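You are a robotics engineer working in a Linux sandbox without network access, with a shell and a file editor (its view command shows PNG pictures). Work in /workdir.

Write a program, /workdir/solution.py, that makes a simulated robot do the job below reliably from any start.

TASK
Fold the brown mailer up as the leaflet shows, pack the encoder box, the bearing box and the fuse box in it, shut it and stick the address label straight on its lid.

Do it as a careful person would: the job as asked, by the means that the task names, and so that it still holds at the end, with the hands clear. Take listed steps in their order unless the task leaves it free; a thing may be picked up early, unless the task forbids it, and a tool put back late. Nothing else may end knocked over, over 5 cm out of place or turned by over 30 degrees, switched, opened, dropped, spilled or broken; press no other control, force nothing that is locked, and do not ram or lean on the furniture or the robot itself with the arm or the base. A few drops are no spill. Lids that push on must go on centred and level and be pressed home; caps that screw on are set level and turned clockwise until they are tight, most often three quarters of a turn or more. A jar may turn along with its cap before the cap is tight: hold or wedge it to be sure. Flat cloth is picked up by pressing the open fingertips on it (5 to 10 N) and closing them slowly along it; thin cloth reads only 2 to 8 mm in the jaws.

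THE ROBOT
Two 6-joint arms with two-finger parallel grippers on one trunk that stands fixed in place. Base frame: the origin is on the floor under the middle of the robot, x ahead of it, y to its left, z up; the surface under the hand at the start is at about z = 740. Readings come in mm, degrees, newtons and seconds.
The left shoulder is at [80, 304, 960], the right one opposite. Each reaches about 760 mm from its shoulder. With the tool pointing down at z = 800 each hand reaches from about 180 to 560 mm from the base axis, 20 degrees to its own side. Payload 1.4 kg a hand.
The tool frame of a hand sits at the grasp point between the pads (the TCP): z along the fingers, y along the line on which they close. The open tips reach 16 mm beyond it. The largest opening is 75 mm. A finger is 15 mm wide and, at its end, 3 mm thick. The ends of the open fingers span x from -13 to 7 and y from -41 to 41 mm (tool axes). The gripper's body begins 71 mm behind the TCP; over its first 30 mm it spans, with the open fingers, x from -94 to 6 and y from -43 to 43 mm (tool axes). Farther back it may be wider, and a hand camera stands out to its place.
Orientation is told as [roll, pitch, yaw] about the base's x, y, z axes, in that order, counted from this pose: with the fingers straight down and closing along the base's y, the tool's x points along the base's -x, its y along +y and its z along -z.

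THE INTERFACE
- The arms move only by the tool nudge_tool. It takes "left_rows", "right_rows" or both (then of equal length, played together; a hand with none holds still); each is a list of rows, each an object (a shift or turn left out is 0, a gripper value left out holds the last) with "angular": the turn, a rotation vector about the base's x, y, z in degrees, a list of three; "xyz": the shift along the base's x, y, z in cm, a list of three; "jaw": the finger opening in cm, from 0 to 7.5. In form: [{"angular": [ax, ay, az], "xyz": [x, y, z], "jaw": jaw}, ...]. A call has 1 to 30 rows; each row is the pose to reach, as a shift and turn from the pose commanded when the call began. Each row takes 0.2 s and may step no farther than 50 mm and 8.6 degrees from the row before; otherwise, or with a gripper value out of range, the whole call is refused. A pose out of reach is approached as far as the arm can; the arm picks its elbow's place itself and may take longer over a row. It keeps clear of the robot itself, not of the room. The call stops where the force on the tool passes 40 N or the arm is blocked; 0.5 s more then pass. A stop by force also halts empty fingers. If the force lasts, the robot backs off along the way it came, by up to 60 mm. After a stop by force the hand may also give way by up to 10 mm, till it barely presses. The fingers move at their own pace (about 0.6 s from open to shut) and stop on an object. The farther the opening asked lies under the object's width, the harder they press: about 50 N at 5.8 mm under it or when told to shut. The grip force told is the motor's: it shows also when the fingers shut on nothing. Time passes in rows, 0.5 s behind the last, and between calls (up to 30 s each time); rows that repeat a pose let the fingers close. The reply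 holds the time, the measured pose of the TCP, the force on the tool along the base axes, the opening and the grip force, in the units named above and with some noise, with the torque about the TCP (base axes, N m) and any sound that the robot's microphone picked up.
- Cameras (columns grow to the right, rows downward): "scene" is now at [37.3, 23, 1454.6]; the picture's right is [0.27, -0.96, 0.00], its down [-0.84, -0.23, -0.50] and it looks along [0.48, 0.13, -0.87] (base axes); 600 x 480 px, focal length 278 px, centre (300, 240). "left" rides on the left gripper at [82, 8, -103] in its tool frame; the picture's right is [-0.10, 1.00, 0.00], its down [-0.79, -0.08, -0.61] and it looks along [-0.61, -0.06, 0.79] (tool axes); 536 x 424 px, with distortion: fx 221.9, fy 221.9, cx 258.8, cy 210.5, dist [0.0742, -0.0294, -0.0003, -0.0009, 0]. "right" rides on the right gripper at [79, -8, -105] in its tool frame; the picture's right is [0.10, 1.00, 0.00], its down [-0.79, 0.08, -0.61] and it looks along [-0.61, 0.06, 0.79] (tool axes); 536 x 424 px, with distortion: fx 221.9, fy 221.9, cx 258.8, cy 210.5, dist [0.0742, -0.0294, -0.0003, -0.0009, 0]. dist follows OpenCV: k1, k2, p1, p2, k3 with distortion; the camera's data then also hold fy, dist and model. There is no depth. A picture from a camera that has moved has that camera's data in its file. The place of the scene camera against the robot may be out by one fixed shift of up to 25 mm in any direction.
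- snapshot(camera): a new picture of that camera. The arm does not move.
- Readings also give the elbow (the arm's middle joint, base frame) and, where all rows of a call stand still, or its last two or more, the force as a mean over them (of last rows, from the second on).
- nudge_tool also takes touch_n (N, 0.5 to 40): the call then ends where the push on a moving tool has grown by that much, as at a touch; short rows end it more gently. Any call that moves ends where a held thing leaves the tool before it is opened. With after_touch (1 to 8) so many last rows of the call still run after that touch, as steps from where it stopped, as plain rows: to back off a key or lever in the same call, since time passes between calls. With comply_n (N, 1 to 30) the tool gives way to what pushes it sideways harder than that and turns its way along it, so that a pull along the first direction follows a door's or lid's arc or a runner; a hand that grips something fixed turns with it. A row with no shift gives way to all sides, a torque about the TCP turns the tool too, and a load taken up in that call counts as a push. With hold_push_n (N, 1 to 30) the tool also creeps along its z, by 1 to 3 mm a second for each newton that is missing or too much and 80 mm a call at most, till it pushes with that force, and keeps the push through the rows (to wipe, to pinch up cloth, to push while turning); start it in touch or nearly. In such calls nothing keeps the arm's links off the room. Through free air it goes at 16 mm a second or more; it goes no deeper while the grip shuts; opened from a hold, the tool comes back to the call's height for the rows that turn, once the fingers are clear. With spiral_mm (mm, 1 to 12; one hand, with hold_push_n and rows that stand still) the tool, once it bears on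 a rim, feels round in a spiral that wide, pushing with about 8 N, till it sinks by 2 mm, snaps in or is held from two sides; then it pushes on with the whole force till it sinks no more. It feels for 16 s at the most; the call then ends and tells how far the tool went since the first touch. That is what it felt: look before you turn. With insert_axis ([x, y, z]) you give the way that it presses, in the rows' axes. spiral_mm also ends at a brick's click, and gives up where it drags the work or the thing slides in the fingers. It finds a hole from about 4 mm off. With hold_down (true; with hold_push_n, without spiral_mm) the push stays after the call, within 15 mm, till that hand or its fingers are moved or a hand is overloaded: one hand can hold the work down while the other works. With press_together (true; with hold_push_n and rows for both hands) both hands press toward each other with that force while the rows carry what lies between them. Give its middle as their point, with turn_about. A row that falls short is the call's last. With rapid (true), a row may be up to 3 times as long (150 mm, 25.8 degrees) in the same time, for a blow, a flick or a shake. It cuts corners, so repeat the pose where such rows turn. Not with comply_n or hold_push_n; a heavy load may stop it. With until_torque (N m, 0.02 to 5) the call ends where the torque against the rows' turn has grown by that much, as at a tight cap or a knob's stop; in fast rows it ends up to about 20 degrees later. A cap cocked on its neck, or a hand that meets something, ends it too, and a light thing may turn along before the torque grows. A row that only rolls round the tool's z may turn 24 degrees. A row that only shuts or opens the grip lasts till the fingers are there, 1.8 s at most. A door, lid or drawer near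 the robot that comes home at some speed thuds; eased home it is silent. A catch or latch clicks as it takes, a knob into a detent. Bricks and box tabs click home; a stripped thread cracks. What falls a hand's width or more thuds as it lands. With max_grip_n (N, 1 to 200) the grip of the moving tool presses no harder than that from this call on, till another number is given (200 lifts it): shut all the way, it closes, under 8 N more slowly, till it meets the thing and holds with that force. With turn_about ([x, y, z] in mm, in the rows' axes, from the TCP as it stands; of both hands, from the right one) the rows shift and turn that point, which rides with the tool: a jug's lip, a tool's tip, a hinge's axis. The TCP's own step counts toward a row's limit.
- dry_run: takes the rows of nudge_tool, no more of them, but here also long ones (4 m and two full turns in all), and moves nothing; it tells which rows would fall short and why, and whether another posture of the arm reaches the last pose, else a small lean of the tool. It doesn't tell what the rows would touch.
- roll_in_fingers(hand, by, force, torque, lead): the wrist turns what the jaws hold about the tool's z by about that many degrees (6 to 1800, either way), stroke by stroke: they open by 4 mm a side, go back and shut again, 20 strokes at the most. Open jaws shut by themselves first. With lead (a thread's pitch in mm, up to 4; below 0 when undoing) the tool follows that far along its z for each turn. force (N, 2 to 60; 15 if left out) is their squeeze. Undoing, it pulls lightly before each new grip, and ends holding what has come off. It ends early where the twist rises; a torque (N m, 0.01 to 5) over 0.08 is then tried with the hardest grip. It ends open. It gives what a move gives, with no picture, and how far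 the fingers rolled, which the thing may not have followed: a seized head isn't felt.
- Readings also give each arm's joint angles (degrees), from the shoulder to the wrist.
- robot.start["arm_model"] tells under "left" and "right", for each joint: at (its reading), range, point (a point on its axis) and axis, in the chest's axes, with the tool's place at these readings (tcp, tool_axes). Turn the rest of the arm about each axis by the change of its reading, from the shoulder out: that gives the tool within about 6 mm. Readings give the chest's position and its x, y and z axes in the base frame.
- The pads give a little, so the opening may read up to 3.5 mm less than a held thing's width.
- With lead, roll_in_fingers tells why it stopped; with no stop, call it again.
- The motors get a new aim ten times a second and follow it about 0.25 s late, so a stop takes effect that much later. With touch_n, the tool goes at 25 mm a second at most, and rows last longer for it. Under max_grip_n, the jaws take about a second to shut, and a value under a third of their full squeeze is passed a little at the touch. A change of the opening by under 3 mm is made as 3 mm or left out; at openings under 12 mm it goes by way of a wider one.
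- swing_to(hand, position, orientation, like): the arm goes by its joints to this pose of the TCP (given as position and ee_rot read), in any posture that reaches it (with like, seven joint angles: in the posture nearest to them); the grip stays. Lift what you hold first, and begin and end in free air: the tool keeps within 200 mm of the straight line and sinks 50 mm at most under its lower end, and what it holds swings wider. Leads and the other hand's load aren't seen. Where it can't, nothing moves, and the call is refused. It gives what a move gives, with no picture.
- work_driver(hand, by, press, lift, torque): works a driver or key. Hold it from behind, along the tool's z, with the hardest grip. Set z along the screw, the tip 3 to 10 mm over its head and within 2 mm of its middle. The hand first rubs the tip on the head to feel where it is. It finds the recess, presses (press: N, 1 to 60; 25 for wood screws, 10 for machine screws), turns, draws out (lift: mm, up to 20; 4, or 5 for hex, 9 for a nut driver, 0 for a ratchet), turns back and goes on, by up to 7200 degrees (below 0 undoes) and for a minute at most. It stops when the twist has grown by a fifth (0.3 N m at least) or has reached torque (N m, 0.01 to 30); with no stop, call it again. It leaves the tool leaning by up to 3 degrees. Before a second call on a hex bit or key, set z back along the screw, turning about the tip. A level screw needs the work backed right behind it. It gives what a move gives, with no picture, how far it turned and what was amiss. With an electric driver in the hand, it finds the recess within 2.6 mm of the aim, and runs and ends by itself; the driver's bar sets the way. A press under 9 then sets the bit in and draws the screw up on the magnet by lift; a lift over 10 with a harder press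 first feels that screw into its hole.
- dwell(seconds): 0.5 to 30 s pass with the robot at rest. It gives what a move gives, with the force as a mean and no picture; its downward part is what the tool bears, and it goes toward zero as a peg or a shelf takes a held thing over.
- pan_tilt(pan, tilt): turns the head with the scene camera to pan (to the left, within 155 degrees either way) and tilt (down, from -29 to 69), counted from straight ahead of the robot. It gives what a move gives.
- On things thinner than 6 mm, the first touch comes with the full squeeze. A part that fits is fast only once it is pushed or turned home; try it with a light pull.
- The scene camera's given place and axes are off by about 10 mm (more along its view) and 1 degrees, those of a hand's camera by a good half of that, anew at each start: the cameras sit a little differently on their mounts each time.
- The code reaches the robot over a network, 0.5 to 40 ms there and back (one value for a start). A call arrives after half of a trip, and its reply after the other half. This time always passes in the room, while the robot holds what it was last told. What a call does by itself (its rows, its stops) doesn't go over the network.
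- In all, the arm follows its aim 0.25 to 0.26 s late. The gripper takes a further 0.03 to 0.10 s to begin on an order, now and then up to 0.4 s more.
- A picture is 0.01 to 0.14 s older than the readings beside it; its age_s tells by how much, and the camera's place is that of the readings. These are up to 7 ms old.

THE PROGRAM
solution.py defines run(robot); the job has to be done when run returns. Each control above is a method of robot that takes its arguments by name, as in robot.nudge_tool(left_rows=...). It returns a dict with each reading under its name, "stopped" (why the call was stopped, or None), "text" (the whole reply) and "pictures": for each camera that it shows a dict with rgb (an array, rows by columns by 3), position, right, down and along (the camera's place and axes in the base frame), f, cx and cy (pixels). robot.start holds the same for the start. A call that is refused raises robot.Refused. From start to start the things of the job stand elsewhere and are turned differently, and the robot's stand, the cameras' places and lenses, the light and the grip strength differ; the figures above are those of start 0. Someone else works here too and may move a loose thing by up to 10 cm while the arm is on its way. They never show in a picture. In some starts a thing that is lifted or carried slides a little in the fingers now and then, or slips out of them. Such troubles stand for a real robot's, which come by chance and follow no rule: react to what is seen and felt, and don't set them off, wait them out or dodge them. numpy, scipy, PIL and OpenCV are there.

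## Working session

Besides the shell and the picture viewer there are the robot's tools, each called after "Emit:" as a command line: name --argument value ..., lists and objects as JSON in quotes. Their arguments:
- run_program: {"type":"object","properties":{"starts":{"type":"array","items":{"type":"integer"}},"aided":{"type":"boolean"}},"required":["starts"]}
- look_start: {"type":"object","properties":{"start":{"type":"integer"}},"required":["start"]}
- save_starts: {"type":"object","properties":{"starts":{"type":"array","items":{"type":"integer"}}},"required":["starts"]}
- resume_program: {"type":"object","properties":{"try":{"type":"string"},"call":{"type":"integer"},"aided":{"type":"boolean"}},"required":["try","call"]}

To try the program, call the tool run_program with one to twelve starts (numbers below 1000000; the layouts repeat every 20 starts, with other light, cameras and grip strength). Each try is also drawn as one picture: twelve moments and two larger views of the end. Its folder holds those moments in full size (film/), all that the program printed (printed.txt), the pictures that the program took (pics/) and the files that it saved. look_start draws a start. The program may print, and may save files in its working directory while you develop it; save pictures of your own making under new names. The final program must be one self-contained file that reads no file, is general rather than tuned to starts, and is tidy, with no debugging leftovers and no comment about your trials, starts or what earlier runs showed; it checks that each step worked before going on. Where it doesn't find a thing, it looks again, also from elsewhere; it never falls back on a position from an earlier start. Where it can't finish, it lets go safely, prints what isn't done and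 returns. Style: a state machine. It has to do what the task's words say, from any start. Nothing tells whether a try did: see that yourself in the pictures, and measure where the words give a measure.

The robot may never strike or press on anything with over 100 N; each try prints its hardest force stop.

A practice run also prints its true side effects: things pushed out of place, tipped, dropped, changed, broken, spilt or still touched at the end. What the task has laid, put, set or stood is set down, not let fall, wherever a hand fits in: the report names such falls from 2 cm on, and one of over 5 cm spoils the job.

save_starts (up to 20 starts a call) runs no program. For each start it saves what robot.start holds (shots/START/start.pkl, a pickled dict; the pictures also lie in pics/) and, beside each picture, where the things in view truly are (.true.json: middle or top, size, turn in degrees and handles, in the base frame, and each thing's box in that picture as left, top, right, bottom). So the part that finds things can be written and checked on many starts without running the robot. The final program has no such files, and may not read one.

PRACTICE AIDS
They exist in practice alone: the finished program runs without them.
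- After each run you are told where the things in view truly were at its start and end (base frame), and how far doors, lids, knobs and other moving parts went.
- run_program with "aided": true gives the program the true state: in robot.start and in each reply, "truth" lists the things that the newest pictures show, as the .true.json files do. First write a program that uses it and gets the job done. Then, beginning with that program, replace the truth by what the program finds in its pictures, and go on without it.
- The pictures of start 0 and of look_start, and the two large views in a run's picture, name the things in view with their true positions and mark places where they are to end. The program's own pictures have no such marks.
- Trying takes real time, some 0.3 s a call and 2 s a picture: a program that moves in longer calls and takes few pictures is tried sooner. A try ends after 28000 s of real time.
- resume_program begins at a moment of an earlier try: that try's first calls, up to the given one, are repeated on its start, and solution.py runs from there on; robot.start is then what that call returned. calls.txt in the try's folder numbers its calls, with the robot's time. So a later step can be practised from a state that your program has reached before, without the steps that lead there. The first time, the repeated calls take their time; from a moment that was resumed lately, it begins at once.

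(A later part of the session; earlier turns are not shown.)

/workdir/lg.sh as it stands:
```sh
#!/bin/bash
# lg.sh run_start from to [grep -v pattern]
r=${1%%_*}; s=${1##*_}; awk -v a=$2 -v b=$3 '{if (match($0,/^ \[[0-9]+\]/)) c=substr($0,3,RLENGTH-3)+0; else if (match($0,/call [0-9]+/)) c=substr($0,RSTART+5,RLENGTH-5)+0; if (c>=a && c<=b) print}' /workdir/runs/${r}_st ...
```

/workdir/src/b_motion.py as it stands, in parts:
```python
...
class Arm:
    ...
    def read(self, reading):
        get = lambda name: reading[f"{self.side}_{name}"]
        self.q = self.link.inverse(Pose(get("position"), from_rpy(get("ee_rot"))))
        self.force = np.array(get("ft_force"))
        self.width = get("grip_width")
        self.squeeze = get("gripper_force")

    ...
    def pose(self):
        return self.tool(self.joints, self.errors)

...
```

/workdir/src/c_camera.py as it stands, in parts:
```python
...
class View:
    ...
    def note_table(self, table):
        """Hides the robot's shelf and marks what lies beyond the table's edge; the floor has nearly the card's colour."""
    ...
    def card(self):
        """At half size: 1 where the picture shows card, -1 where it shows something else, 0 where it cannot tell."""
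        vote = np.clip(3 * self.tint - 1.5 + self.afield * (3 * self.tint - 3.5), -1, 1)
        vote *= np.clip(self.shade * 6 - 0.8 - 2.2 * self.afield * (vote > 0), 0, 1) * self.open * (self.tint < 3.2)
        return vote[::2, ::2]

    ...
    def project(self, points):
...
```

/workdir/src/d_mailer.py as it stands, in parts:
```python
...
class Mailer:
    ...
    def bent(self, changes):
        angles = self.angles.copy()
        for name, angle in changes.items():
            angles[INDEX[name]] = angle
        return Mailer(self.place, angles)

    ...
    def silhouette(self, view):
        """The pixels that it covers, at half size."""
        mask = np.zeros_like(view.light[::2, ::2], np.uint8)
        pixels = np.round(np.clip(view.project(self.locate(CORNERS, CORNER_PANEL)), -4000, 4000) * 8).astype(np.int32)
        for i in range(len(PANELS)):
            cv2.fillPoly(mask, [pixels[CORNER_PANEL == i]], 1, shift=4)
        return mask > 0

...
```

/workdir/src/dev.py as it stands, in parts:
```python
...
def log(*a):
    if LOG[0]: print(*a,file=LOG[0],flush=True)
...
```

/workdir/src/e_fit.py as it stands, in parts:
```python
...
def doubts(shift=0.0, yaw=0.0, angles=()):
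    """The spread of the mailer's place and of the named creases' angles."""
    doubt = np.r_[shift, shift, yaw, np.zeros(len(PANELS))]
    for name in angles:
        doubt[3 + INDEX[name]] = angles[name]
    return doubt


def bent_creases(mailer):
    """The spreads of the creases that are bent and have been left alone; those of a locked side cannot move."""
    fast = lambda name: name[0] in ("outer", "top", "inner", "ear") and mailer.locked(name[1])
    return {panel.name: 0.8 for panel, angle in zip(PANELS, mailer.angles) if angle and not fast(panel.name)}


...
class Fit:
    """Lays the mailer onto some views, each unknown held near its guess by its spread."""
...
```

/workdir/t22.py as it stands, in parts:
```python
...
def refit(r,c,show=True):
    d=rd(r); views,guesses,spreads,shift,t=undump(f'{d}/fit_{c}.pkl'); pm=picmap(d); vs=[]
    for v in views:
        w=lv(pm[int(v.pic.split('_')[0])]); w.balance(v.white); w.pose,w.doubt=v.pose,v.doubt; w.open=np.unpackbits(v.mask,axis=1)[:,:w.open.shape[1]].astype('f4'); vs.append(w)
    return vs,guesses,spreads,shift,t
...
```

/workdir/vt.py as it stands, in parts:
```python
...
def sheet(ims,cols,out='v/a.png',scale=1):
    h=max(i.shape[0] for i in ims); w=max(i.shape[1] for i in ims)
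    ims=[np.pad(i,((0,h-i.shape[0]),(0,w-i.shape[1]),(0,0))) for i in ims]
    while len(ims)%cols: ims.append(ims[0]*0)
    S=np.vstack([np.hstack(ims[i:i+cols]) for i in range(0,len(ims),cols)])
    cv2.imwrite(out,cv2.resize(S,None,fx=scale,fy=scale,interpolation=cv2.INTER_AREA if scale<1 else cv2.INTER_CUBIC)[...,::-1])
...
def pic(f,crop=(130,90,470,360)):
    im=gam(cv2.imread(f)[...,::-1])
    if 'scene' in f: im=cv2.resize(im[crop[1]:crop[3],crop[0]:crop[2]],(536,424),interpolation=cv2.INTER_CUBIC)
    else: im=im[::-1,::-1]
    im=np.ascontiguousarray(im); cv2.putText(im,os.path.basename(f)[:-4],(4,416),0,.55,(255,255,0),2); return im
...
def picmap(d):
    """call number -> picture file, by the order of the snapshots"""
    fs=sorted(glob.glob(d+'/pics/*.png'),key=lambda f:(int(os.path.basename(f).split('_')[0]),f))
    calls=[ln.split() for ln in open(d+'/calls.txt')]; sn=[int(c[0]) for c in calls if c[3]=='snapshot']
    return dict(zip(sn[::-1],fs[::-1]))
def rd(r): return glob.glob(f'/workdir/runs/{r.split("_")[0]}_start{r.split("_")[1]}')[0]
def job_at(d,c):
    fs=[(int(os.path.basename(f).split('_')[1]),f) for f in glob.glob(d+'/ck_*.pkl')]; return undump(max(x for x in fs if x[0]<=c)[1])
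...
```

```bash
cd /workdir; ls runs/162_start22/pics | awk -F_ '$1>=767 && $1<=800' | grep png | tr '\n' ' '; grep -h -A2 '   cal ' runs/162_start22/log.txt runs/162_start26/log.txt | cut -c1-200; cat vt.py | head -60; cat p.sh; sed -n 1,108p src/c_camera.py
```

```text
770_scene.png 771_right.png 779_scene.png 780_left.png 781_right.png 787_left.png 788_scene.png    cal 14 blank [ 476.4 -151.5  -97.2] [ 479. -148.  -97.]
    [ 0.6 -0.2 -0.1 -0.2  1.4 -1.1 -2.1 -4.1 -3.6  0.1 -1.2 -0.  -2.1 -6.8 -3.2 -0.1 -0.2  0.4]
    [ 0.5 -0.4  0.5  0.6  2.6 -3.6  1.5  4.  -3.2  0.  -1.   0.   2.5 -4.4 -1.8 -0.1  0.1 -0.2]
--
   cal 28 blank [402.   51.4  -6.2] [404.  54.  -6.]
    [ 0.7 -0.1  0.4 -0.6  1.4 -1.  -1.6 -3.2 -2.9 -0.1 -1.3 -0.  -1.9 -7.  -3.7 -0.2 -0.2  0.3]
    [ 0.6 -0.4  0.4  0.7  2.7 -3.4  1.3  3.1 -3.9  0.1 -1.1  0.   2.2 -4.4 -1.5 -0.1  0.1 -0.3]
--
   cal 14 blank [437.9 -76.9 167.6] [438. -82. 167.]
    [-0.4 -0.1 -0.2  3.2  0.9 -0.1  8.6  1.4 -3.7 -0.3 -0.8  0.   9.   0.7 -6.7 -0.4 -0.3  0.1]
    [ 0.1 -0.1  0.  -2.2 -1.7  1.8 -7.8 -1.4 -2.  -0.  -1.   0.   3.3  1.5  4.1  0.2 -0.3  0. ]
--
   cal 28 blank [391.3  38.    3.4] [393.  33.   3.]
    [-0.4 -0.2  0.5  2.8  0.9 -0.1  8.7  0.5 -3.8 -0.4 -0.8  0.   9.2  0.7 -7.3 -0.4 -0.3  0.2]
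    [ 0.1 -0.1  0.1 -2.2 -1.8  1.7 -7.5 -0.7 -1.6 -0.1 -0.9  0.   3.2  1.6  4.2  0.3 -0.3  0.1]
from solution import *
import json,time,sys
def lv(f):
    f=f.replace('.png','').replace('.json',''); d=json.load(open(f+'.json')); d['rgb']=cv2.imread(f+'.png')[...,::-1].copy(); return View(d)
def last(k=-1): return sorted(glob.glob('/workdir/runs/*'))[k]
def sheet(ims,cols,out='v/a.png',scale=1):
    h=max(i.shape[0] for i in ims); w=max(i.shape[1] for i in ims)
    ims=[np.pad(i,((0,h-i.shape[0]),(0,w-i.shape[1]),(0,0))) for i in ims]
    while len(ims)%cols: ims.append(ims[0]*0)
    S=np.vstack([np.hstack(ims[i:i+cols]) for i in range(0,len(ims),cols)])
    cv2.imwrite(out,cv2.resize(S,None,fx=scale,fy=scale,interpolation=cv2.INTER_AREA if scale<1 else cv2.INTER_CUBIC)[...,::-1])
def gam(i,g=.7): return (255*(i/255.)**g).astype('u1')
def pic(f,crop=(130,90,470,360)):
    im=gam(cv2.imread(f)[...,::-1])
    if 'scene' in f: im=cv2.resize(im[crop[1]:crop[3],crop[0]:crop[2]],(536,424),interpolation=cv2.INTER_CUBIC)
    else: im=im[::-1,::-1]
    im=np.ascontiguousarray(im); cv2.putText(im,os.path.basename(f)[:-4],(4,416),0,.55,(255,255,0),2); return im
if __name__=='__main__':
    # vt.py run from to [cols] [scale]
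    a=sys.argv; d=last() if a[1]=='.' else glob.glob(f'/workdir/runs/{a[1]}*')[0]
    fs=[f for f in sorted(glob.glob(d+'/pics/*.png'),key=lambda f:int(os.path.basename(f).split('_')[0])) if int(a[2])<=int(os.path.basename(f).split('_')[0])<=int(a[3])]
    print(len(fs)); sheet([pic(f) for f in fs],int(a[4]) if len(a)>4 else 3,scale=float(a[5]) if len(a)>5 else .8)
def tru(s):
    o={}
    for c in('left','right','scene'):
        d=json.load(open(f'/workdir/shots/{s}/pics/000_{c}.true.json')); o.update({t['name']:t for t in d['things']})
    return o
def picmap(d):
    """call number -> picture file, by the order of the snapshots"""
    fs=sorted(glob.glob(d+'/pics/*.png'),key=lambda f:(int(os.path.basename(f).split('_')[0]),f))
    calls=[ln.split() for ln in open(d+'/calls.txt')]; sn=[int(c[0]) for c in calls if c[3]=='snapshot']
    return dict(zip(sn[::-1],fs[::-1]))
def rd(r): return glob.glob(f'/workdir/runs/{r.split("_")[0]}_start{r.split("_")[1]}')[0]
def job_at(d,c):
    fs=[(int(os.path.basename(f).split('_')[1]),f) for f in glob.glob(d+'/ck_*.pkl')]; return undump(max(x for x in fs if x[0]<=c)[1])
def hand_view(d,c,job):
    f=picmap(d)[c]; v=lv(f); side='left' if 'left' in f else 'right'; arm=job.rig.arms[side]; v.balance(arm.white)
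    arm.q=arm.link.inverse(v.pose*arm.mount.inv()); arm.command=arm.link.forward(arm.q); v.pose=arm.camera(arm.joints,arm.errors); return v,arm
#!/bin/bash
# p.sh [n lines] : printed text of the newest run without the holder's column
d=$(ls -d runs/*|tail -1); sed -E "s/\| ${H:-r} tip[^|]*//" $d/printed.txt | head -${1:-100}

# ------------------------------------------------------------------- cameras

CARD_WARMTH = 0.28      # by how much log(red / blue) of the card exceeds the table's


class View:
    """A picture with its lens and the pose of its camera. Colours are told against the table's, once that is given."""

    def __init__(self, picture, white=np.ones(3)):
        self.rgb = np.asarray(picture["rgb"])
        u, _, v = np.linalg.svd(np.column_stack([picture["right"], picture["down"], picture["along"]]))
        self.pose = Pose(picture["position"], u @ v)
        self.f = np.array([picture["f"], picture.get("fy", picture["f"])], float)
        self.c = np.array([picture["cx"], picture["cy"]], float)
        self.dist = np.array(picture.get("dist", np.zeros(5)), float)
        self.open = np.ones(self.rgb.shape[:2], np.float32)
        self.afield = np.zeros_like(self.open)                      # where the background is not the table
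        self.doubt = np.array([1.2] * 3 + [0.2] * 3)                # of the camera's pose: mm and degrees
        self.balance(white)

    def balance(self, white):
        self.soft = (cv2.GaussianBlur(self.rgb.astype(np.float32), (0, 0), 0.8) + 1) / white.astype(np.float32)
        self.light = self.soft.mean(-1)
        self.tint = np.log(self.soft[..., 0] / self.soft[..., 2]) / CARD_WARMTH       # 0 on the table, 1 on the card
        self.brown = self.soft[..., 0] - self.soft[..., 2]
        self.shade = self.light / np.percentile(self.light[::4, ::4], 85)

    def table_colour(self, centre, reach):
        """The colour of the table, from a patch around a point that shows both it and the card."""
        patch = centre + np.mgrid[-1:1:60j, -1:1:60j, 0:1].reshape(3, -1).T * [*reach, 0]
        pixels = self.project(patch)
        pixels = pixels[self.sees(patch, pixels) & (sample(self.open, pixels, 0) == 1)]
        colours = sample(cv2.GaussianBlur(self.rgb.astype(np.float32), (0, 0), 1.2) + 1, pixels)
        colours = colours[colours.sum(1) > 0.6 * np.percentile(colours.sum(1), 80)]
        warmth, levels = np.log(colours[:, 0] / colours[:, 2]), np.arange(-0.3, 0.8, 0.01)
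        share = lambda level, width: (np.abs(warmth - level[:, None]) < width).mean(1)
        level = levels[(share(levels, 0.025) * share(levels + CARD_WARMTH, 0.06)).argmax()]
        colour = np.median(colours[np.abs(warmth - level) < 0.05], 0)
        return colour / colour.mean()

    def hide(self, cloud, margin):
        """Marks the part of the picture that a convex thing covers."""
        ahead = (cloud - self.pose.p) @ self.pose.R[:, 2] > 5
        if ahead.sum() >= 3:
            hull = cv2.convexHull(np.clip(self.project(cloud[ahead]), -3000, 3000).astype(np.int32))
            cv2.fillConvexPoly(self.open, hull, 0)
            cv2.polylines(self.open, [hull], True, 0, 2 * margin)

    def note_table(self, table):
        """Hides the robot's shelf and marks what lies beyond the table's edge; the floor has nearly the card's colour."""
        height, width = self.light.shape
        rays = self.rays(np.dstack(np.meshgrid(np.arange(2, width, 4), np.arange(2, height, 4))))
        ground = self.pose.p + rays * (TABLE - self.pose.p[2]) / np.minimum(rays[..., 2:], -1e-3)
        self.afield = cv2.resize((table.support(ground) < 5).astype(np.float32), (width, height))
        at_shelf = self.pose.p + (ground - self.pose.p) * max(self.pose.p[2] - SHELF[2], 0) / (self.pose.p[2] - TABLE)
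        clear = np.minimum(ground[..., 0], at_shelf[..., 0]) > SHELF[0] + 10
        self.open = self.open * cv2.resize(clear.astype(np.float32), (width, height), interpolation=cv2.INTER_NEAREST)

    def card(self):
        """At half size: 1 where the picture shows card, -1 where it shows something else, 0 where it cannot tell."""
        vote = np.clip(3 * self.tint - 1.5 + self.afield * (3 * self.tint - 3.5), -1, 1)
        vote *= np.clip(self.shade * 6 - 0.8 - 2.2 * self.afield * (vote > 0), 0, 1) * self.open * (self.tint < 3.2)
        return vote[::2, ::2]

    def at(self, pose):
        other = copy.copy(self)
        other.pose = pose
        return other

    def project(self, points):
        local = (np.asarray(points, float) - self.pose.p) @ self.pose.R
        depth = np.maximum(local[..., 2], 1.0)
        x, y = local[..., 0] / depth, local[..., 1] / depth
        r2 = np.minimum(x * x + y * y, 2.6)
        k1, k2, p1, p2, k3 = self.dist
        gain = 1 + r2 * (k1 + r2 * (k2 + r2 * k3))
        return np.stack([x * gain + 2 * p1 * x * y + p2 * (r2 + 2 * x * x),
                         y * gain + p1 * (r2 + 2 * y * y) + 2 * p2 * x * y], -1) * self.f + self.c

    def rays(self, pixels):
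        pixels = np.asarray(pixels, float)
        lens = np.array([[self.f[0], 0, self.c[0]], [0, self.f[1], self.c[1]], [0, 0, 1]])
        flat = cv2.undistortPointsIter(pixels.reshape(-1, 1, 2), lens, self.dist, None, None, (3, 30, 1e-6))
        flat = flat.reshape(pixels.shape)
        return np.concatenate([flat, np.ones_like(flat[..., :1])], -1) @ self.pose.R.T

    def on_level(self, pixels, z):
        rays = self.rays(pixels)
        return self.pose.p + rays * (z - self.pose.p[2]) / rays[..., 2:]

    def inside(self, pixels, border=3):
        height, width = self.light.shape
        return ((pixels >= border) & (pixels < [width - border, height - border])).all(-1)

    def sees(self, points, pixels):
        local = (points - self.pose.p) @ self.pose.R
        return self.inside(pixels) & (local[..., 2] > 0.55 * np.linalg.norm(local, axis=-1))


def sample(image, pixels, outside=np.nan):
    pixels = np.asarray(pixels, np.float32)
    if not pixels.size:
        return np.zeros(pixels.shape[:-1] + image.shape[2:])
    grid = pixels if pixels.ndim == 3 else pixels[None]
    values = cv2.remap(image, grid[..., 0], grid[..., 1], cv2.INTER_LINEAR, borderValue=(outside,) * 4)
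    return values if pixels.ndim == 3 else values[0]
```

```bash
cd /workdir; python3 - <<'E'
from vt import *
d=rd('162_22'); pm=picmap(d); print({k:os.path.basename(v) for k,v in pm.items() if 760<k<815})
fs=[pm[k] for k in sorted(pm) if 769<=k<=800]
sheet([pic(f,(250,120,590,390)) for f in fs][:6],3,scale=.9)
E
```

```text
{798: '842_scene.png', 797: '841_left.png', 794: '838_scene.png', 793: '837_left.png', 792: '836_scene.png', 789: '833_left.png', 786: '830_scene.png', 776: '820_right.png', 771: '815_scene.png', 768: '812_scene.png', 767: '811_right.png', 766: '810_left.png', 765: '809_scene.png'}
```

View /workdir/v/a.png

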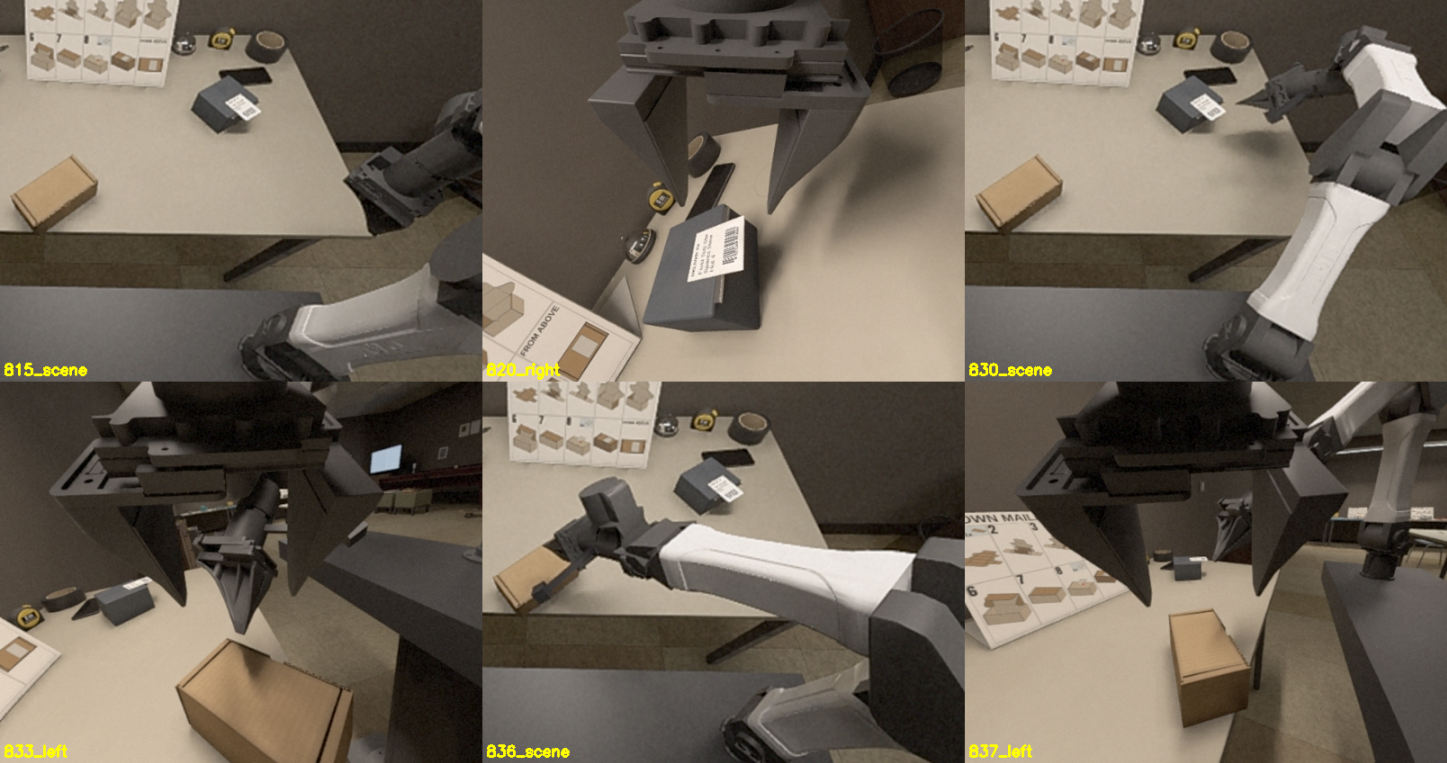

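```bash
cd /workdir; python3 - <<'E'
from vt import *
d=rd('162_26'); pm=picmap(d); print({k:os.path.basename(v) for k,v in pm.items() if 712<k<780})
fs=[pm[k] for k in (717,739,740,747,760,763) if k in pm]
fs=[pm[k] for k in sorted(pm) if 716<=k<=765]
print(fs)
sheet([pic(f,(170,120,510,390)) for f in fs][:9],3,scale=.85)
E
sed -n '/^def find_label(/,$p' src/g_scene.py
```

```text
{775: '816_scene.png', 774: '815_left.png', 771: '812_scene.png', 770: '811_left.png', 769: '810_scene.png', 766: '807_left.png', 760: '801_scene.png', 747: '788_right.png', 745: '786_scene.png', 742: '783_scene.png', 741: '782_right.png', 740: '781_left.png', 739: '780_scene.png', 718: '759_scene.png', 717: '758_left.png'}
['/workdir/runs/162_start26/pics/758_left.png', '/workdir/runs/162_start26/pics/759_scene.png', '/workdir/runs/162_start26/pics/780_scene.png', '/workdir/runs/162_start26/pics/781_left.png', '/workdir/runs/162_start26/pics/782_right.png', '/workdir/runs/162_start26/pics/783_scene.png', '/workdir/runs/162_start26/pics/786_scene.png', '/workdir/runs/162_start26/pics/788_right.png', '/workdir/runs/162_start26/pics/801_scene.png']
def find_label(view):
    """The label on its feeder, or None."""
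    white = np.clip(3 * view.shade - 1.3, 0, 1) * (view.tint < -0.1) * view.open
    dark = (view.tint < -0.45) * (view.shade < 0.65) * view.open
    around = patch(FEEDER[0] - 14, FEEDER[1] - 14, (0, FEEDER_BEHIND))
    around = around[(np.abs(around) > np.array(LABEL[:2]) / 2 + 5).any(1)]
    score, place = best_place([(top_view(view, white, LABEL_LEVEL), patch(LABEL[0] - 4, LABEL[1] - 4)),
                               (top_view(view, dark, LABEL_LEVEL), around)], 6)
    return Block(LABEL, place, LABEL_LEVEL).fitted(view, np.clip(view.shade, 0.3, 0.9), 4, False) if score > 0.55 else None


def find_label_near(view, frame):
    """The pose of the label within the plane of a frame at which it is expected, or None."""
    view = view.at(frame.inv() * view.pose)
    white = np.clip(0.45 - view.tint, 0, 0.8) * np.clip(2.5 * view.shade - 0.5, 0, 1)
    white = cv2.morphologyEx(white, cv2.MORPH_CLOSE, np.ones((5, 5)))
    inner = patch(LABEL[0] - 6, LABEL[1] - 6) @ np.eye(3)[:2]
    filled = lambda label: sample(white, view.project(label.pose(inner)), 0).mean()
    tries = [Block(LABEL, place, 0) for place in np.mgrid[-24:25:4, -24:25:4, -24:25:8].reshape(3, -1).T]
    label = max(tries, key=lambda label: filled(label) + label.edge(view, white)[0]).fitted(view, white, 4, False)
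    return frame * label.pose if filled(label) > 0.45 and label.edge(view, white)[0] > 0.2 else None


def feeder_under(label):
    return Block(FEEDER, (*label.pose([0, FEEDER_BEHIND, 0])[:2], label.place[2]))


def find_blank(view):
    """The flat blank, or None."""
    card = np.clip(1.5 - 2 * np.abs(view.tint - 1), 0, 1) * (view.shade > 0.5) * view.open
    points = np.argwhere(PANEL_MAP[::8, ::8] >= 0)[:, ::-1] * 4.0 - 300
    score, place = best_place([(top_view(view, card, TABLE + CARD), points)], 6)
    return Mailer(place) if score > 0.5 else None


def signed_distance(mask):
    """For each cell, how far it lies outside the masked ones."""
    far = lambda cells: cv2.distanceTransform(cells.astype(np.uint8), cv2.DIST_L2, 5)
    return (np.where(mask, 0.5 - far(mask), far(~mask) - 0.5) * CELL).clip(-999, 999)


class Table:
    """The table's top and what stands on it, from a view of it all."""

    TALLEST = 300.0

    def __init__(self, view, blank, label, boxes):
        known = cv2.resize(blank.silhouette(view).astype(np.uint8), view.light.shape[::-1])
        for block in [label, feeder_under(label), *boxes.values()]:
            cv2.fillConvexPoly(known, np.round(block.outline(view)).astype(np.int32), 1)
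        known = np.maximum(cv2.dilate(known, np.ones((13, 13))), view.open < 1)
        tint = cv2.GaussianBlur(view.tint, (0, 0), 1)
        bare = top_view(view, (np.abs(tint) < 0.21) & (view.shade > 0.3) & (view.open == 1), TABLE) > 0.5
        labels = cv2.connectedComponents(cv2.morphologyEx(bare.astype(np.uint8), cv2.MORPH_OPEN, np.ones((4, 4))))[1]
        sizes = np.bincount(labels.ravel()) * (np.arange(labels.max() + 1) > 0)
        corners = cv2.boxPoints(cv2.minAreaRect(np.argwhere(sizes[labels] > 0.12 * sizes.max())[:, ::-1].astype(np.float32)))
        top = cv2.fillConvexPoly(np.zeros(bare.shape, np.uint8), np.round(corners).astype(np.int32), 1)
        self.inside = -signed_distance(top > 0)
        strange = (self.inside > 25) & ~bare & (top_view(view, known, TABLE) < 0.5)
        self.clutter = signed_distance(cv2.morphologyEx(strange.astype(np.uint8), cv2.MORPH_OPEN, np.ones((4, 4))) > 0)
        self.update(label, boxes)

    def update(self, label, boxes):
        """Notes where the label and the loose boxes are."""
        self.label, self.boxes = label, boxes
        self.layers = [(self.clutter, TABLE + self.TALLEST)]
        for blocks in ([label, feeder_under(label)], list(boxes.values())):
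            if blocks:
                gaps = [block.gap(CELLS) for block in blocks]
                self.layers.append((np.min(gaps, 0), max(block.top for block in blocks)))

    def support(self, points):
        """How far points lie inside the table's edge."""
        return self.inside[cell_of(points)]

    def was_free(self, point):
        return min(self.inside[cell_of(point)], self.clutter[cell_of(point)]) > 10

    def clearance(self, points):
        """How far points keep off all that stands on the table, the mailer aside."""
        cells = cell_of(points)
        return np.min([np.maximum(gaps[cells], points[..., 2] - top) for gaps, top in self.layers], 0)
```

View /workdir/v/a.png

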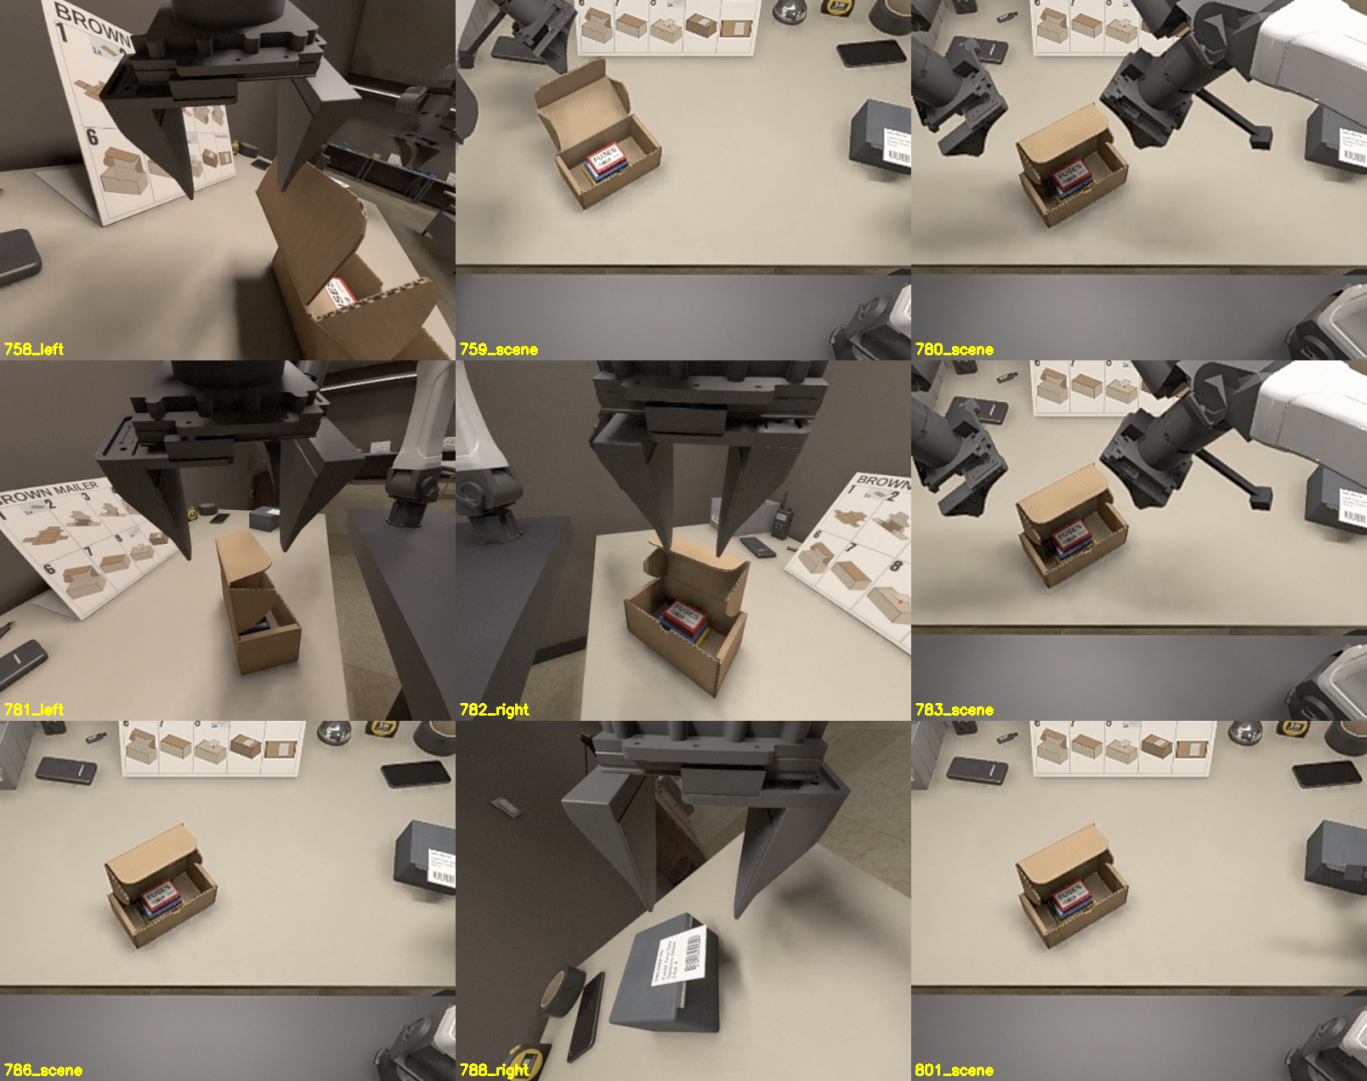

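```bash
cd /workdir; W=200 ./lg.sh 162_39 678 733; grep -A17 'shut: l' runs/162_start34/log.txt | head -18 | sed -E 's/@\[[-0-9,]*\]//g' | cut -c1-150; grep -h 'take_label' runs/15[68]_*/log.txt runs/162_*/log.txt | awk 'NR%3==2' | cut -c1-100
```

```text
 [678] GLANCE True d[-2.3 0.8 -0.2]
 [680] shut: l[0,160,150] e[0,1,-1] w70.3 
 [681] shut: l[-1,103,157] e[-1,-2,-3] w70.3 M[389 50 -51] B=90 Lid=-33 T=78 |l f-:T-0
 [682] shut: l[-1,68,149] e[-1,-1,-3] w70.3 M[389 50 -51] Lid=-17 T=92 |l f-:T0
 [683] shut: l[-1,56,136] e[-1,2,0] w70.3 M[389 50 -51] Lid=-10 T=110 |l f-:T0
 [684] shut: l[-2,51,128] e[-2,3,-1] w67.7 M[389 50 -51] Lid=-5 T=124 |l f-:T0
 [685] shut: l[-2,36,133] e[-3,-1,0] w38.3 M[387 49 -51] Lid=-8 T=127 |l f-:T1 f+:Lid-2
 [686] shut: l[-3,20,130] e[-1,-4,4] w38.3 M[382 43 -52] Lid=7 T=126 |l f-:T0 f+:Lid-0
 [687] shut: l[-2,0,116] e[0,-6,5] w38.3 M[383 43 -52] Lid=30 |l f-:T0 f+:Lid-0
 [688] shut: l[-2,-8,104] e[1,-6,3] w38.3 M[385 43 -51] Lid=44 |l f-:T-0 f+:Lid-0
 [689] shut: l[-1,-13,92] e[2,-4,4] w38.3 M[386 43 -51] Lid=56 |l f-:T-1 f+:Lid0
 [690] shut: l[0,-17,93] e[4,4,4] w50.2 M[389 45 -50] Lid=53 T=111 |l f-:T0 f+:Lid0
 [691] shut: l[-1,-21,93] e[3,8,5] w62.4 |l f+:Lid1
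 [692] shut: l[-1,-25,92] e[4,13,5] w73.9 M[389 45 -50] Lid=58 T=110 |l f+:Lid1
 [693] shut: l[-1,-30,82] e[3,10,3] w73.6 M[389 45 -50] Lid=77 T=101 |l f+:Lid1
 [694] shut: l[-1,-31,75] e[3,10,2] w73.6 M[389 45 -50] Lid=88 T=92 |l f+:Lid1
 [695] shut: l[-1,-31,75] e[3,9,1] w73.9 |l f+:Lid1
 [696] rise: l[4,-35,136] e[4,3,2] w73.6 M[384 47 -50] Lid=75 T=102
 [701] SEE 3v 1090/1202 d[-3.7 0.6 -0.2] F=87/89 Lid=81/75! T=88/102! Lw=89/92 Rw=89/92
!! TROUBLE shut the lid is not shut
 [706] SEE 3v 1200/1290 d[-3.1 0.5 -0.2] F=87/89 Lid=80/75! T=89/102! Lw=89/92 Rw=89/92
== shut call 706 t=1173 real=2229 M[384 47 -50] F=89 B=91 Lid=75 T=102 Lo=90 Lt=90 Li=90 Lfe=89 Lbe=89 Lw=92 Ro=90 Rt=90 Ri=89 Rfe=89 Rbe=89 Rw=92
 [708] reach<approach: l[-6,-43,65] e[-2,0,-1] w69.6 M[389 47 -49] Lid=84 T=95 |l f+:Lid1
 [710] GLANCE True d[-4.8 4.2 -0.7]
 [712] shut: l[-5,-34,65] e[-1,-1,-1] w69.6 
 [713] shut: l[-7,92,159] e[-4,-5,-2] w69.6 M[392 50 -50] Lid=82 T=97
 [714] shut: l[-9,60,141] e[-5,-1,-11] w69.6 
 [715] shut: l[-8,53,125] e[-4,7,-11] w69.6 
 [716] shut: l[-7,51,114] e[-4,10,-14] w66.7 
 [717] shut: l[-3,25,134] e[0,-2,0] w38.3 
 [718] shut: l[-2,5,127] e[0,-1,0] w38.3 
 [719] shut: l[-3,-14,110] e[-1,-3,-2] w38.3 
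 [720] shut: l[-4,-20,98] e[-1,-2,-2] w38.3 
 [721] shut: l[-3,-25,88] e[0,-2,0] w38.3 M[392 50 -50] Lid=89 T=90 |l f-:Lid-0 f-:T1
 [722] shut: l[-11,-37,79] e[-8,-4,-9] w50.2 M[392 50 -50] Lid=90 T=90
 [723] shut: l[-16,-45,76] e[-12,-4,-12] w62.0 
 [724] shut: l[-16,-52,78] e[-12,-2,-9] w73.9 
 [725] shut: l[-12,-53,73] e[-9,-1,-5] w73.9 M[392 50 -50] Lid=92 T=88 |l f+:Lid-1
 [726] shut: l[-12,-53,73] e[-9,-1,0] w73.9 |l f+:Lid-1
 [727] shut: l[-12,-53,73] e[-8,0,0] w73.9 |l f+:Lid0
 [728] rise: l[0,-51,137] e[3,2,3] w73.9 
 [733] SEE 3v 1059/1132 d[-2.8 -0.2 -0 ] Lw=89/92 Rw=89/92
== peel call 733 t=1212 real=2295 M[392 50 -50] F=89 B=91 Lid=91 T=88 Lo=90 Lt=90 Li=90 Lfe=89 Lbe=89 Lw=92 Ro=90 Rt=90 Ri=89 Rfe=89 Rbe=89 Rw=92
 [601] shut: l[1,154,150] e[1,-5,0] w70.2  |l f-:T-0
 [602] shut: l[-2,101,158] e[-2,-4,-2] w70.2 M[376.  60. -51.] B=90 Lid=-33 T=79 |l f-:T-1
 [603] shut: l[-3,65,148] e[-3,-4,-3] w70.2 M[376.  60. -51.] Lid=-17 T=94 |l f-:T-1
 [604] shut: l[-2,52,134] e[-2,-2,-2] w70.5 M[376.  60. -51.] Lid=-10 T=111 |l f-:T0
 [605] shut: l[-3,48,127] e[-3,-1,-1] w64.8 M[376.  60. -51.] Lid=-6 T=123 |l f-:T-0
 [606] shut: l[-2,33,136] e[-3,-3,2] w38.4 M[374.  59. -51.] Lid=-3 T=121 |l f-:T0 f+:Lid-0
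 [607] shut: l[-3,12,129] e[-3,-6,3] w38.7 M[373.  58. -51.] Lid=15 T=120 |l f-:T0 f+:Lid-0
 [608] shut: l[-3,-6,115] e[-2,-6,3] w38.4 M[374.  57. -51.] Lid=36 |l f-:T0 f+:Lid-1
 [609] shut: l[-3,-15,103] e[0,-6,3] w38.7 M[377.  57. -51.] Lid=48 |l f-:T1 f+:Lid-0
 [610] shut: l[-3,-20,90] e[0,-6,2] w38.7 M[377.  57. -51.] Lid=60 |l f-:T1 f+:Lid-1
 [611] shut: l[-2,-24,94] e[3,5,5] w50.1 M[383.  60. -50.] Lid=57 T=110 |l f+:Lid0
 [612] shut: l[-2,-32,90] e[3,6,2] w61.8 M[383.  60. -50.] Lid=63 T=108 |l f+:Lid-1
 [613] shut: l[-2,-38,90] e[2,8,3] w74.4 M[382.  60. -50.] Lid=68 T=106 |l f+:Lid0
 [614] shut: l[-2,-41,80] e[2,7,2] w74.4 M[382.  60. -50.] Lid=82 T=97 |l f+:Lid-0
 [615] shut: l[-2,-42,74] e[1,6,1] w74.4 M[381.  60. -50.] Lid=89 T=91 |l f+:Lid-0
 [616] shut: l[-2,-43,72] e[2,5,-1] w74.4 M[381.  60. -50.] Lid=92 T=88 |l f+:Lid0
 [617] rise: l[1,-45,137] e[4,3,4] w74.1  |l 
 [622] SEE 3v 1128/1186 d[8.5 1.5 0.6] Lid=88/91 Lw=89/94!
 [584] take_label: r[276,-137,81] e[2,1,8] w0.3  |r 
 [641] take_label: r[366,-322,85] e[9,4,12] w0.2  |r 
 [682] take_label: r[256,-250,79] e[-1,2,7] w0.2  |r 
 [592] take_label: r[375,-339,83] e[5,2,9] w0.2  |r 
 [983] take_label: r[199,-207,83] e[2,2,9] w0.4  |r 
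 [779] take_label: r[358,-317,87] e[0,1,8] w0.0  |r 
 [784] take_label: r[520,-148,83] e[-2,1,-1] w0.0  |r 
 [758] take_label: r[457,-265,89] e[8,1,15] w0.2  |r 
 [716] take_label: r[392,-76,81] e[3,2,9] w0.2  |r 
 [639] take_label: r[301,-169,80] e[1,2,8] w0.3  |r 
 [766] take_label: r[307,-346,79] e[5,-1,6] w0.2  |r 
 [703] take_label: r[434,-300,80] e[0,2,7] w0.3  |r 
 [751] take_label: r[335,-115,80] e[1,2,8] w0.3  |r 
```

```bash
cd /workdir; cat t31.py; sed -n 60,187p src/d_mailer.py
```

```text
from t22 import *
d=rd(sys.argv[1]); c=int(sys.argv[2]); job=job_at(d,c)[0]
vs,g,sp,sh,t=refit(sys.argv[1],c)
for v in vs: v.note_table(job.rig.table)
f=Fit(vs,g[0],doubts(sh,sh/2.8,bent_creases(g[0])|sp)); print(f.agreeing,f.expected,shape(f.mailer)); draw(f.views,f.mailer,scale=.7)
                points.append([*(a + (b - a) * (k + phase) / n), -CARD / 2])
                outward.append(unit([b[1] - a[1], a[0] - b[0], 0]))
                owner.append(i)
    return np.array(points), np.array(outward), np.array(owner)


def panel_map():
    """For each half millimetre of the flat blank, the panel there, or -1."""
    chart = np.full((1200, 1200), -1, np.int16)
    for i, panel in enumerate(PANELS):
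        cv2.fillPoly(chart, [np.round((panel.outline + 300) * 32).astype(np.int32)], i, shift=4)
    return chart


RIM, RIM_OUT, RIM_PANEL = rim_samples()
CORNERS, _, CORNER_PANEL = rim_samples(45.0, 0.0)
PANEL_MAP = panel_map()
GRID = np.argwhere(PANEL_MAP[::36, ::36] >= 0) * 36
SKIN = np.vstack([RIM[::3], np.c_[GRID[:, ::-1] / 2 - 300, np.full(len(GRID), -CARD / 2)]])
SKIN_PANEL = np.r_[RIM_PANEL[::3], PANEL_MAP[tuple(GRID.T)]]


class Mailer:
    """Where the mailer lies and how far each of its creases is bent."""

    def __init__(self, place, angles=None):
        self.place = np.array(place, float)
        self.angles = np.zeros(len(PANELS)) if angles is None else np.array(angles, float)
        self.pose = flat_pose(place[0], place[1], TABLE + CARD, place[2])
        self.frames = [self.pose]
        for panel, angle in zip(PANELS[1:], self.angles[1:]):
            R = turn(np.array([panel.out[1], -panel.out[0], 0]) * angle)
            self.frames.append(self.frames[INDEX[panel.parent]] * Pose(panel.hinge - R @ panel.hinge, R))
        self.origins = np.array([frame.p for frame in self.frames])
        self.axes = np.array([frame.R for frame in self.frames])

    def __getitem__(self, name):
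        return self.angles[INDEX[name]]

    def locked(self, s):
        return self["outer", s] > 80 and self["inner", s] > 80 and self["top", s] < 110

    def frame(self, name):
        return self.frames[INDEX[name]]

    def bent(self, changes):
        angles = self.angles.copy()
        for name, angle in changes.items():
            angles[INDEX[name]] = angle
        return Mailer(self.place, angles)

    def locate(self, points, owners):
        return self.origins[owners] + np.einsum("nij,nj->ni", self.axes[owners], points)

    def skin(self):
        """Points all over what stands up from the table."""
        points = self.locate(SKIN, SKIN_PANEL)
        return points[points[:, 2] > TABLE + 2 * CARD]

    def changed(self, change):
        return Mailer(self.place + change[:3], self.angles + change[3:])

    def silhouette(self, view):
        """The pixels that it covers, at half size."""
        mask = np.zeros_like(view.light[::2, ::2], np.uint8)
        pixels = np.round(np.clip(view.project(self.locate(CORNERS, CORNER_PANEL)), -4000, 4000) * 8).astype(np.int32)
        for i in range(len(PANELS)):
            cv2.fillPoly(mask, [pixels[CORNER_PANEL == i]], 1, shift=4)
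        return mask > 0

    def covers(self, eye, rays, faces=(0, -CARD)):
        """Which rays from the eye meet the card."""
        start = np.einsum("pij,pi->pj", self.axes, eye - self.origins)[:, None]
        way = rays @ self.axes
        hit = np.zeros(len(rays), bool)
        for z in faces:
            reach = (z - start[..., 2]) / (way[..., 2] + 1e-9)
            cell = np.clip((start[..., :2] + way[..., :2] * reach[..., None] + 300) * 2 + 0.5, 0, 1199).astype(int)
            hit |= ((PANEL_MAP[cell[..., 1], cell[..., 0]] == np.arange(len(PANELS))[:, None]) & (reach > 0)).any(0)
        return hit


class Contour:
    """The points at which a view should see the card against something else."""

    def __init__(self, view, mailer):
        axes = mailer.axes[RIM_PANEL]
        eye = np.einsum("nij,ni->nj", axes, view.pose.p - mailer.origins[RIM_PANEL]) - RIM
        face = -np.sign(eye[:, 2] * (eye * RIM_OUT).sum(1))
        points = RIM + Z * face[:, None] * CARD / 2
        world = mailer.locate(points, RIM_PANEL)
        pixels = view.project(world)
        tangent = view.project(mailer.locate(points + np.cross(Z, RIM_OUT), RIM_PANEL)) - pixels
        normal = unit(np.c_[-tangent[:, 1], tangent[:, 0]] + 1e-9)
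        inward = view.project(mailer.locate(points - 0.2 * RIM_OUT - Z * face[:, None] * 0.2, RIM_PANEL)) - pixels
        normal *= -np.sign((normal * inward).sum(1, keepdims=True))
        shade, tint, afield = (sample(image, pixels + 4 * normal, 0) for image in (view.shade, view.tint, view.afield))
        free = (sample(view.open, pixels, 0) == 1) & (shade > 0.3) & (afield * tint < 0.5)
        keep = np.nonzero(view.sees(world, pixels) & free & (np.linalg.norm(tangent, axis=1) > 0.12))[0]
        for gap in (2.0, 5.0):
            if len(keep):
                keep = keep[~mailer.covers(view.pose.p, view.rays(pixels[keep] + gap * normal[keep]))]
        self.index, self.points, self.owners = keep, points[keep], RIM_PANEL[keep]
        self.pixels, self.normal = pixels[keep], normal[keep]
        self.scale = np.linalg.norm(tangent[keep], axis=1)          # pixels to the millimetre
        self.weight = np.minimum(self.scale, 1) ** 0.5

    def select(self, chosen):
        for name, values in list(vars(self).items()):
            setattr(self, name, values[chosen])
        return self

    def match(self, view, reach):
        """Moves each pixel to the nearby border of the card's colour, and drops those that find none."""
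        offsets = np.arange(-reach - 2, reach + 2.01, 0.5)
        strips = self.pixels[:, None] + self.normal[:, None] * offsets[:, None]
        brown, tint, shade, free = (sample(image, strips, 0) for image in (view.brown, view.tint, view.shade, view.open))
        step = brown[:, :-6] - brown[:, 6:]
        strength = np.clip(tint[:, :-8], 0, 1) - np.clip(tint[:, 8:], 0, 1)
        strength[(np.minimum(free[:, 8:], free[:, :-8]) < 1) | (shade[:, 8:] < 0.3)] = 0
        best = (strength * (1 - 0.3 * (offsets[4:-4] / (reach + 1)) ** 2)).argmax(1)
        step = np.where(np.abs(np.arange(step.shape[1]) - 1 - best[:, None]) <= 4, step, 0)
        weight = np.maximum(step - 0.7 * step.max(1, keepdims=True), 0) + 1e-9
        self.pixels = self.pixels + self.normal * ((weight * offsets[3:-3]).sum(1) / weight.sum(1))[:, None]
        return self.select(strength[np.arange(len(best)), best] > 0.4)

    def misses(self, view, mailer):
        return ((view.project(mailer.locate(self.points, self.owners)) - self.pixels) * self.normal).sum(1)
```

```bash
cd /workdir; cat t22.py; cat > t43.py <<'E'
from t22 import *
def stray(fit):
    n=c=0
    for view,vote in zip(fit.views,fit.votes):
        near=np.zeros(vote.shape,np.uint8)
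        cloud=fit.mailer.pose(np.mgrid[-130:130:2j,-90:150:2j,0:210:2j].reshape(3,-1).T)
        cv2.fillConvexPoly(near,cv2.convexHull(np.clip(view.project(cloud)/2,-2000,2000).astype(np.int32)),1)
        sil=fit.mailer.silhouette(view); card=(vote>.5)&(near>0)&(view.afield[::2,::2]==0)
        n+=(card&(cv2.dilate(sil.astype('u1'),np.ones((3,3)))==0)).sum(); c+=card.sum()
    return n/max(c,1)
if __name__=='__main__':
  for d in sorted(glob.glob('runs/162_start*')):
    r=d[5:].replace('start',''); L=open(d+'/log.txt').read()
    for m in re.finditer(r'rise: l.*\n(?:.*\n){0,3}? \[(\d+)\] SEE 3v',L[L.index('== shut'):]):
        c=int(m[1]); job=job_at(d,c)[0]; vs,g,sp,sh,t=refit(r,c)
        for v in vs: v.note_table(job.rig.table)
        print(r,c,'true',t['lid'],t['tuck'])
        for lid,tuck in((91,88),(76,101),(45,57),(15,75),(-15,75),(-55,64)):
          for shift in(6,20):
            f=Fit(vs,g[0].bent({'lid':lid,'tuck':tuck}),doubts(shift,shift/2.8,bent_creases(g[0])|{'lid':8,'tuck':10})); print('   ',lid,tuck,shift,'->',round(f.mailer['lid']),round(f.mailer['tuck']),'merit',round(f.merit),'ratio %.2f'%(f.agreeing/f.expected),'stray %.3f'%stray(f)) if r[-2:] in('26','39') or (shift==6 and lid>70) else 0
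E
time python3 t43.py
```

```text
from vt import *
def refit(r,c,show=True):
    d=rd(r); views,guesses,spreads,shift,t=undump(f'{d}/fit_{c}.pkl'); pm=picmap(d); vs=[]
    for v in views:
        w=lv(pm[int(v.pic.split('_')[0])]); w.balance(v.white); w.pose,w.doubt=v.pose,v.doubt; w.open=np.unpackbits(v.mask,axis=1)[:,:w.open.shape[1]].astype('f4'); vs.append(w)
    return vs,guesses,spreads,shift,t
def draw(vs,m,out='v/a.png',scale=1):
    ims=[]
    for v in vs:
        im=gam(v.rgb).copy(); im[v.open<1]//=2
        for p in Contour(v,m).pixels: cv2.circle(im,tuple(np.round(p).astype(int)),1,(0,255,0),-1)
        ims.append(im)
    sheet(ims,len(ims),out,scale)
if __name__=='__main__':
    vs,g,sp,sh,t=refit(sys.argv[1],int(sys.argv[2]))
    for w in (1,12):
        for x in g:
            f=Fit(vs,x,doubts(min(sh*w,45),min(sh*w/2.5,15),{p.name:.8 for p,a in zip(PANELS,x.angles) if a}|sp)); print(w,f.agreeing,f.expected,round(f.merit),shape(f.mailer))
    print('true',shape(t)); draw(f.views,f.mailer,scale=.9)
162_21 764 true 90.7 89.0
    91 88 6 -> 90 86 merit 4808 ratio 0.93 stray 0.066
    76 101 6 -> 84 102 merit 4801 ratio 0.93 stray 0.066
162_22 767 true 90.5 89.2
    91 88 6 -> 83 89 merit 4028 ratio 0.97 stray 0.001
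    76 101 6 -> 82 102 merit 4025 ratio 0.97 stray 0.001
162_26 741 true -3.7 82.1
    91 88 6 -> 83 84 merit 2515 ratio 0.79 stray 0.345
    91 88 20 -> 83 84 merit 2771 ratio 0.79 stray 0.344
    76 101 6 -> 82 84 merit 2506 ratio 0.79 stray 0.345
    76 101 20 -> 48 110 merit 2820 ratio 0.73 stray 0.302
    45 57 6 -> 0 79 merit 3951 ratio 0.96 stray 0.003
    45 57 20 -> 0 79 merit 4199 ratio 0.96 stray 0.003
    15 75 6 -> -1 80 merit 4114 ratio 0.96 stray 0.003
    15 75 20 -> -1 80 merit 4369 ratio 0.97 stray 0.003
    -15 75 6 -> -2 81 merit 4121 ratio 0.97 stray 0.003
    -15 75 20 -> -2 81 merit 4370 ratio 0.97 stray 0.003
    -55 64 6 -> -3 80 merit 3909 ratio 0.97 stray 0.003
    -55 64 20 -> -3 81 merit 4154 ratio 0.97 stray 0.003
162_27 695 true 90.6 89.0
    91 88 6 -> 92 84 merit 5030 ratio 0.95 stray 0.010
    76 101 6 -> 84 102 merit 5027 ratio 0.93 stray 0.010
162_34 622 true 91.0 88.7
    91 88 6 -> 92 84 merit 4685 ratio 0.95 stray 0.040
    76 101 6 -> 85 102 merit 4677 ratio 0.94 stray 0.040
162_35 748 true 90.6 89.1
    91 88 6 -> 88 85 merit 4627 ratio 0.97 stray 0.036
    76 101 6 -> 86 102 merit 4621 ratio 0.96 stray 0.036
162_37 686 true 90.9 88.8
    91 88 6 -> 92 84 merit 4457 ratio 0.94 stray 0.002
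    76 101 6 -> 83 102 merit 4450 ratio 0.93 stray 0.002
162_39 701 true 74.7 102.4
    91 88 6 -> 76 92 merit 4390 ratio 0.94 stray 0.008
    91 88 20 -> 77 82 merit 4374 ratio 0.90 stray 0.008
    76 101 6 -> 76 101 merit 4400 ratio 0.94 stray 0.008
    76 101 20 -> 76 101 merit 4408 ratio 0.94 stray 0.008
    45 57 6 -> 76 81 merit 4270 ratio 0.90 stray 0.008
    45 57 20 -> 75 90 merit 4277 ratio 0.94 stray 0.008
    15 75 6 -> 49 105 merit 4091 ratio 0.89 stray 0.008
    15 75 20 -> 49 105 merit 4101 ratio 0.89 stray 0.008
    -15 75 6 -> 26 113 merit 3324 ratio 0.84 stray 0.008
    -15 75 20 -> 26 113 merit 3332 ratio 0.84 stray 0.008
    -55 64 6 -> -6 65 merit 2458 ratio 0.70 stray 0.008
    -55 64 20 -> -6 65 merit 2467 ratio 0.69 stray 0.008
162_39 733 true 91.2 88.4
    91 88 6 -> 91 85 merit 4337 ratio 0.94 stray 0.009
    91 88 20 -> 91 85 merit 4341 ratio 0.94 stray 0.009
    76 101 6 -> 84 102 merit 4320 ratio 0.93 stray 0.009
    76 101 20 -> 84 102 merit 4324 ratio 0.93 stray 0.009
    45 57 6 -> 82 88 merit 4168 ratio 0.91 stray 0.009
    45 57 20 -> 83 83 merit 4167 ratio 0.93 stray 0.009
    15 75 6 -> 51 107 merit 4026 ratio 0.89 stray 0.009
    15 75 20 -> 51 105 merit 4039 ratio 0.88 stray 0.009
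    -15 75 6 -> 26 115 merit 3246 ratio 0.82 stray 0.009
    -15 75 20 -> 26 115 merit 3254 ratio 0.82 stray 0.009
    -55 64 6 -> -5 65 merit 2489 ratio 0.72 stray 0.009
    -55 64 20 -> -4 65 merit 2492 ratio 0.71 stray 0.009
real	0m25.907s
user	0m25.757s
sys	0m0.160s
```

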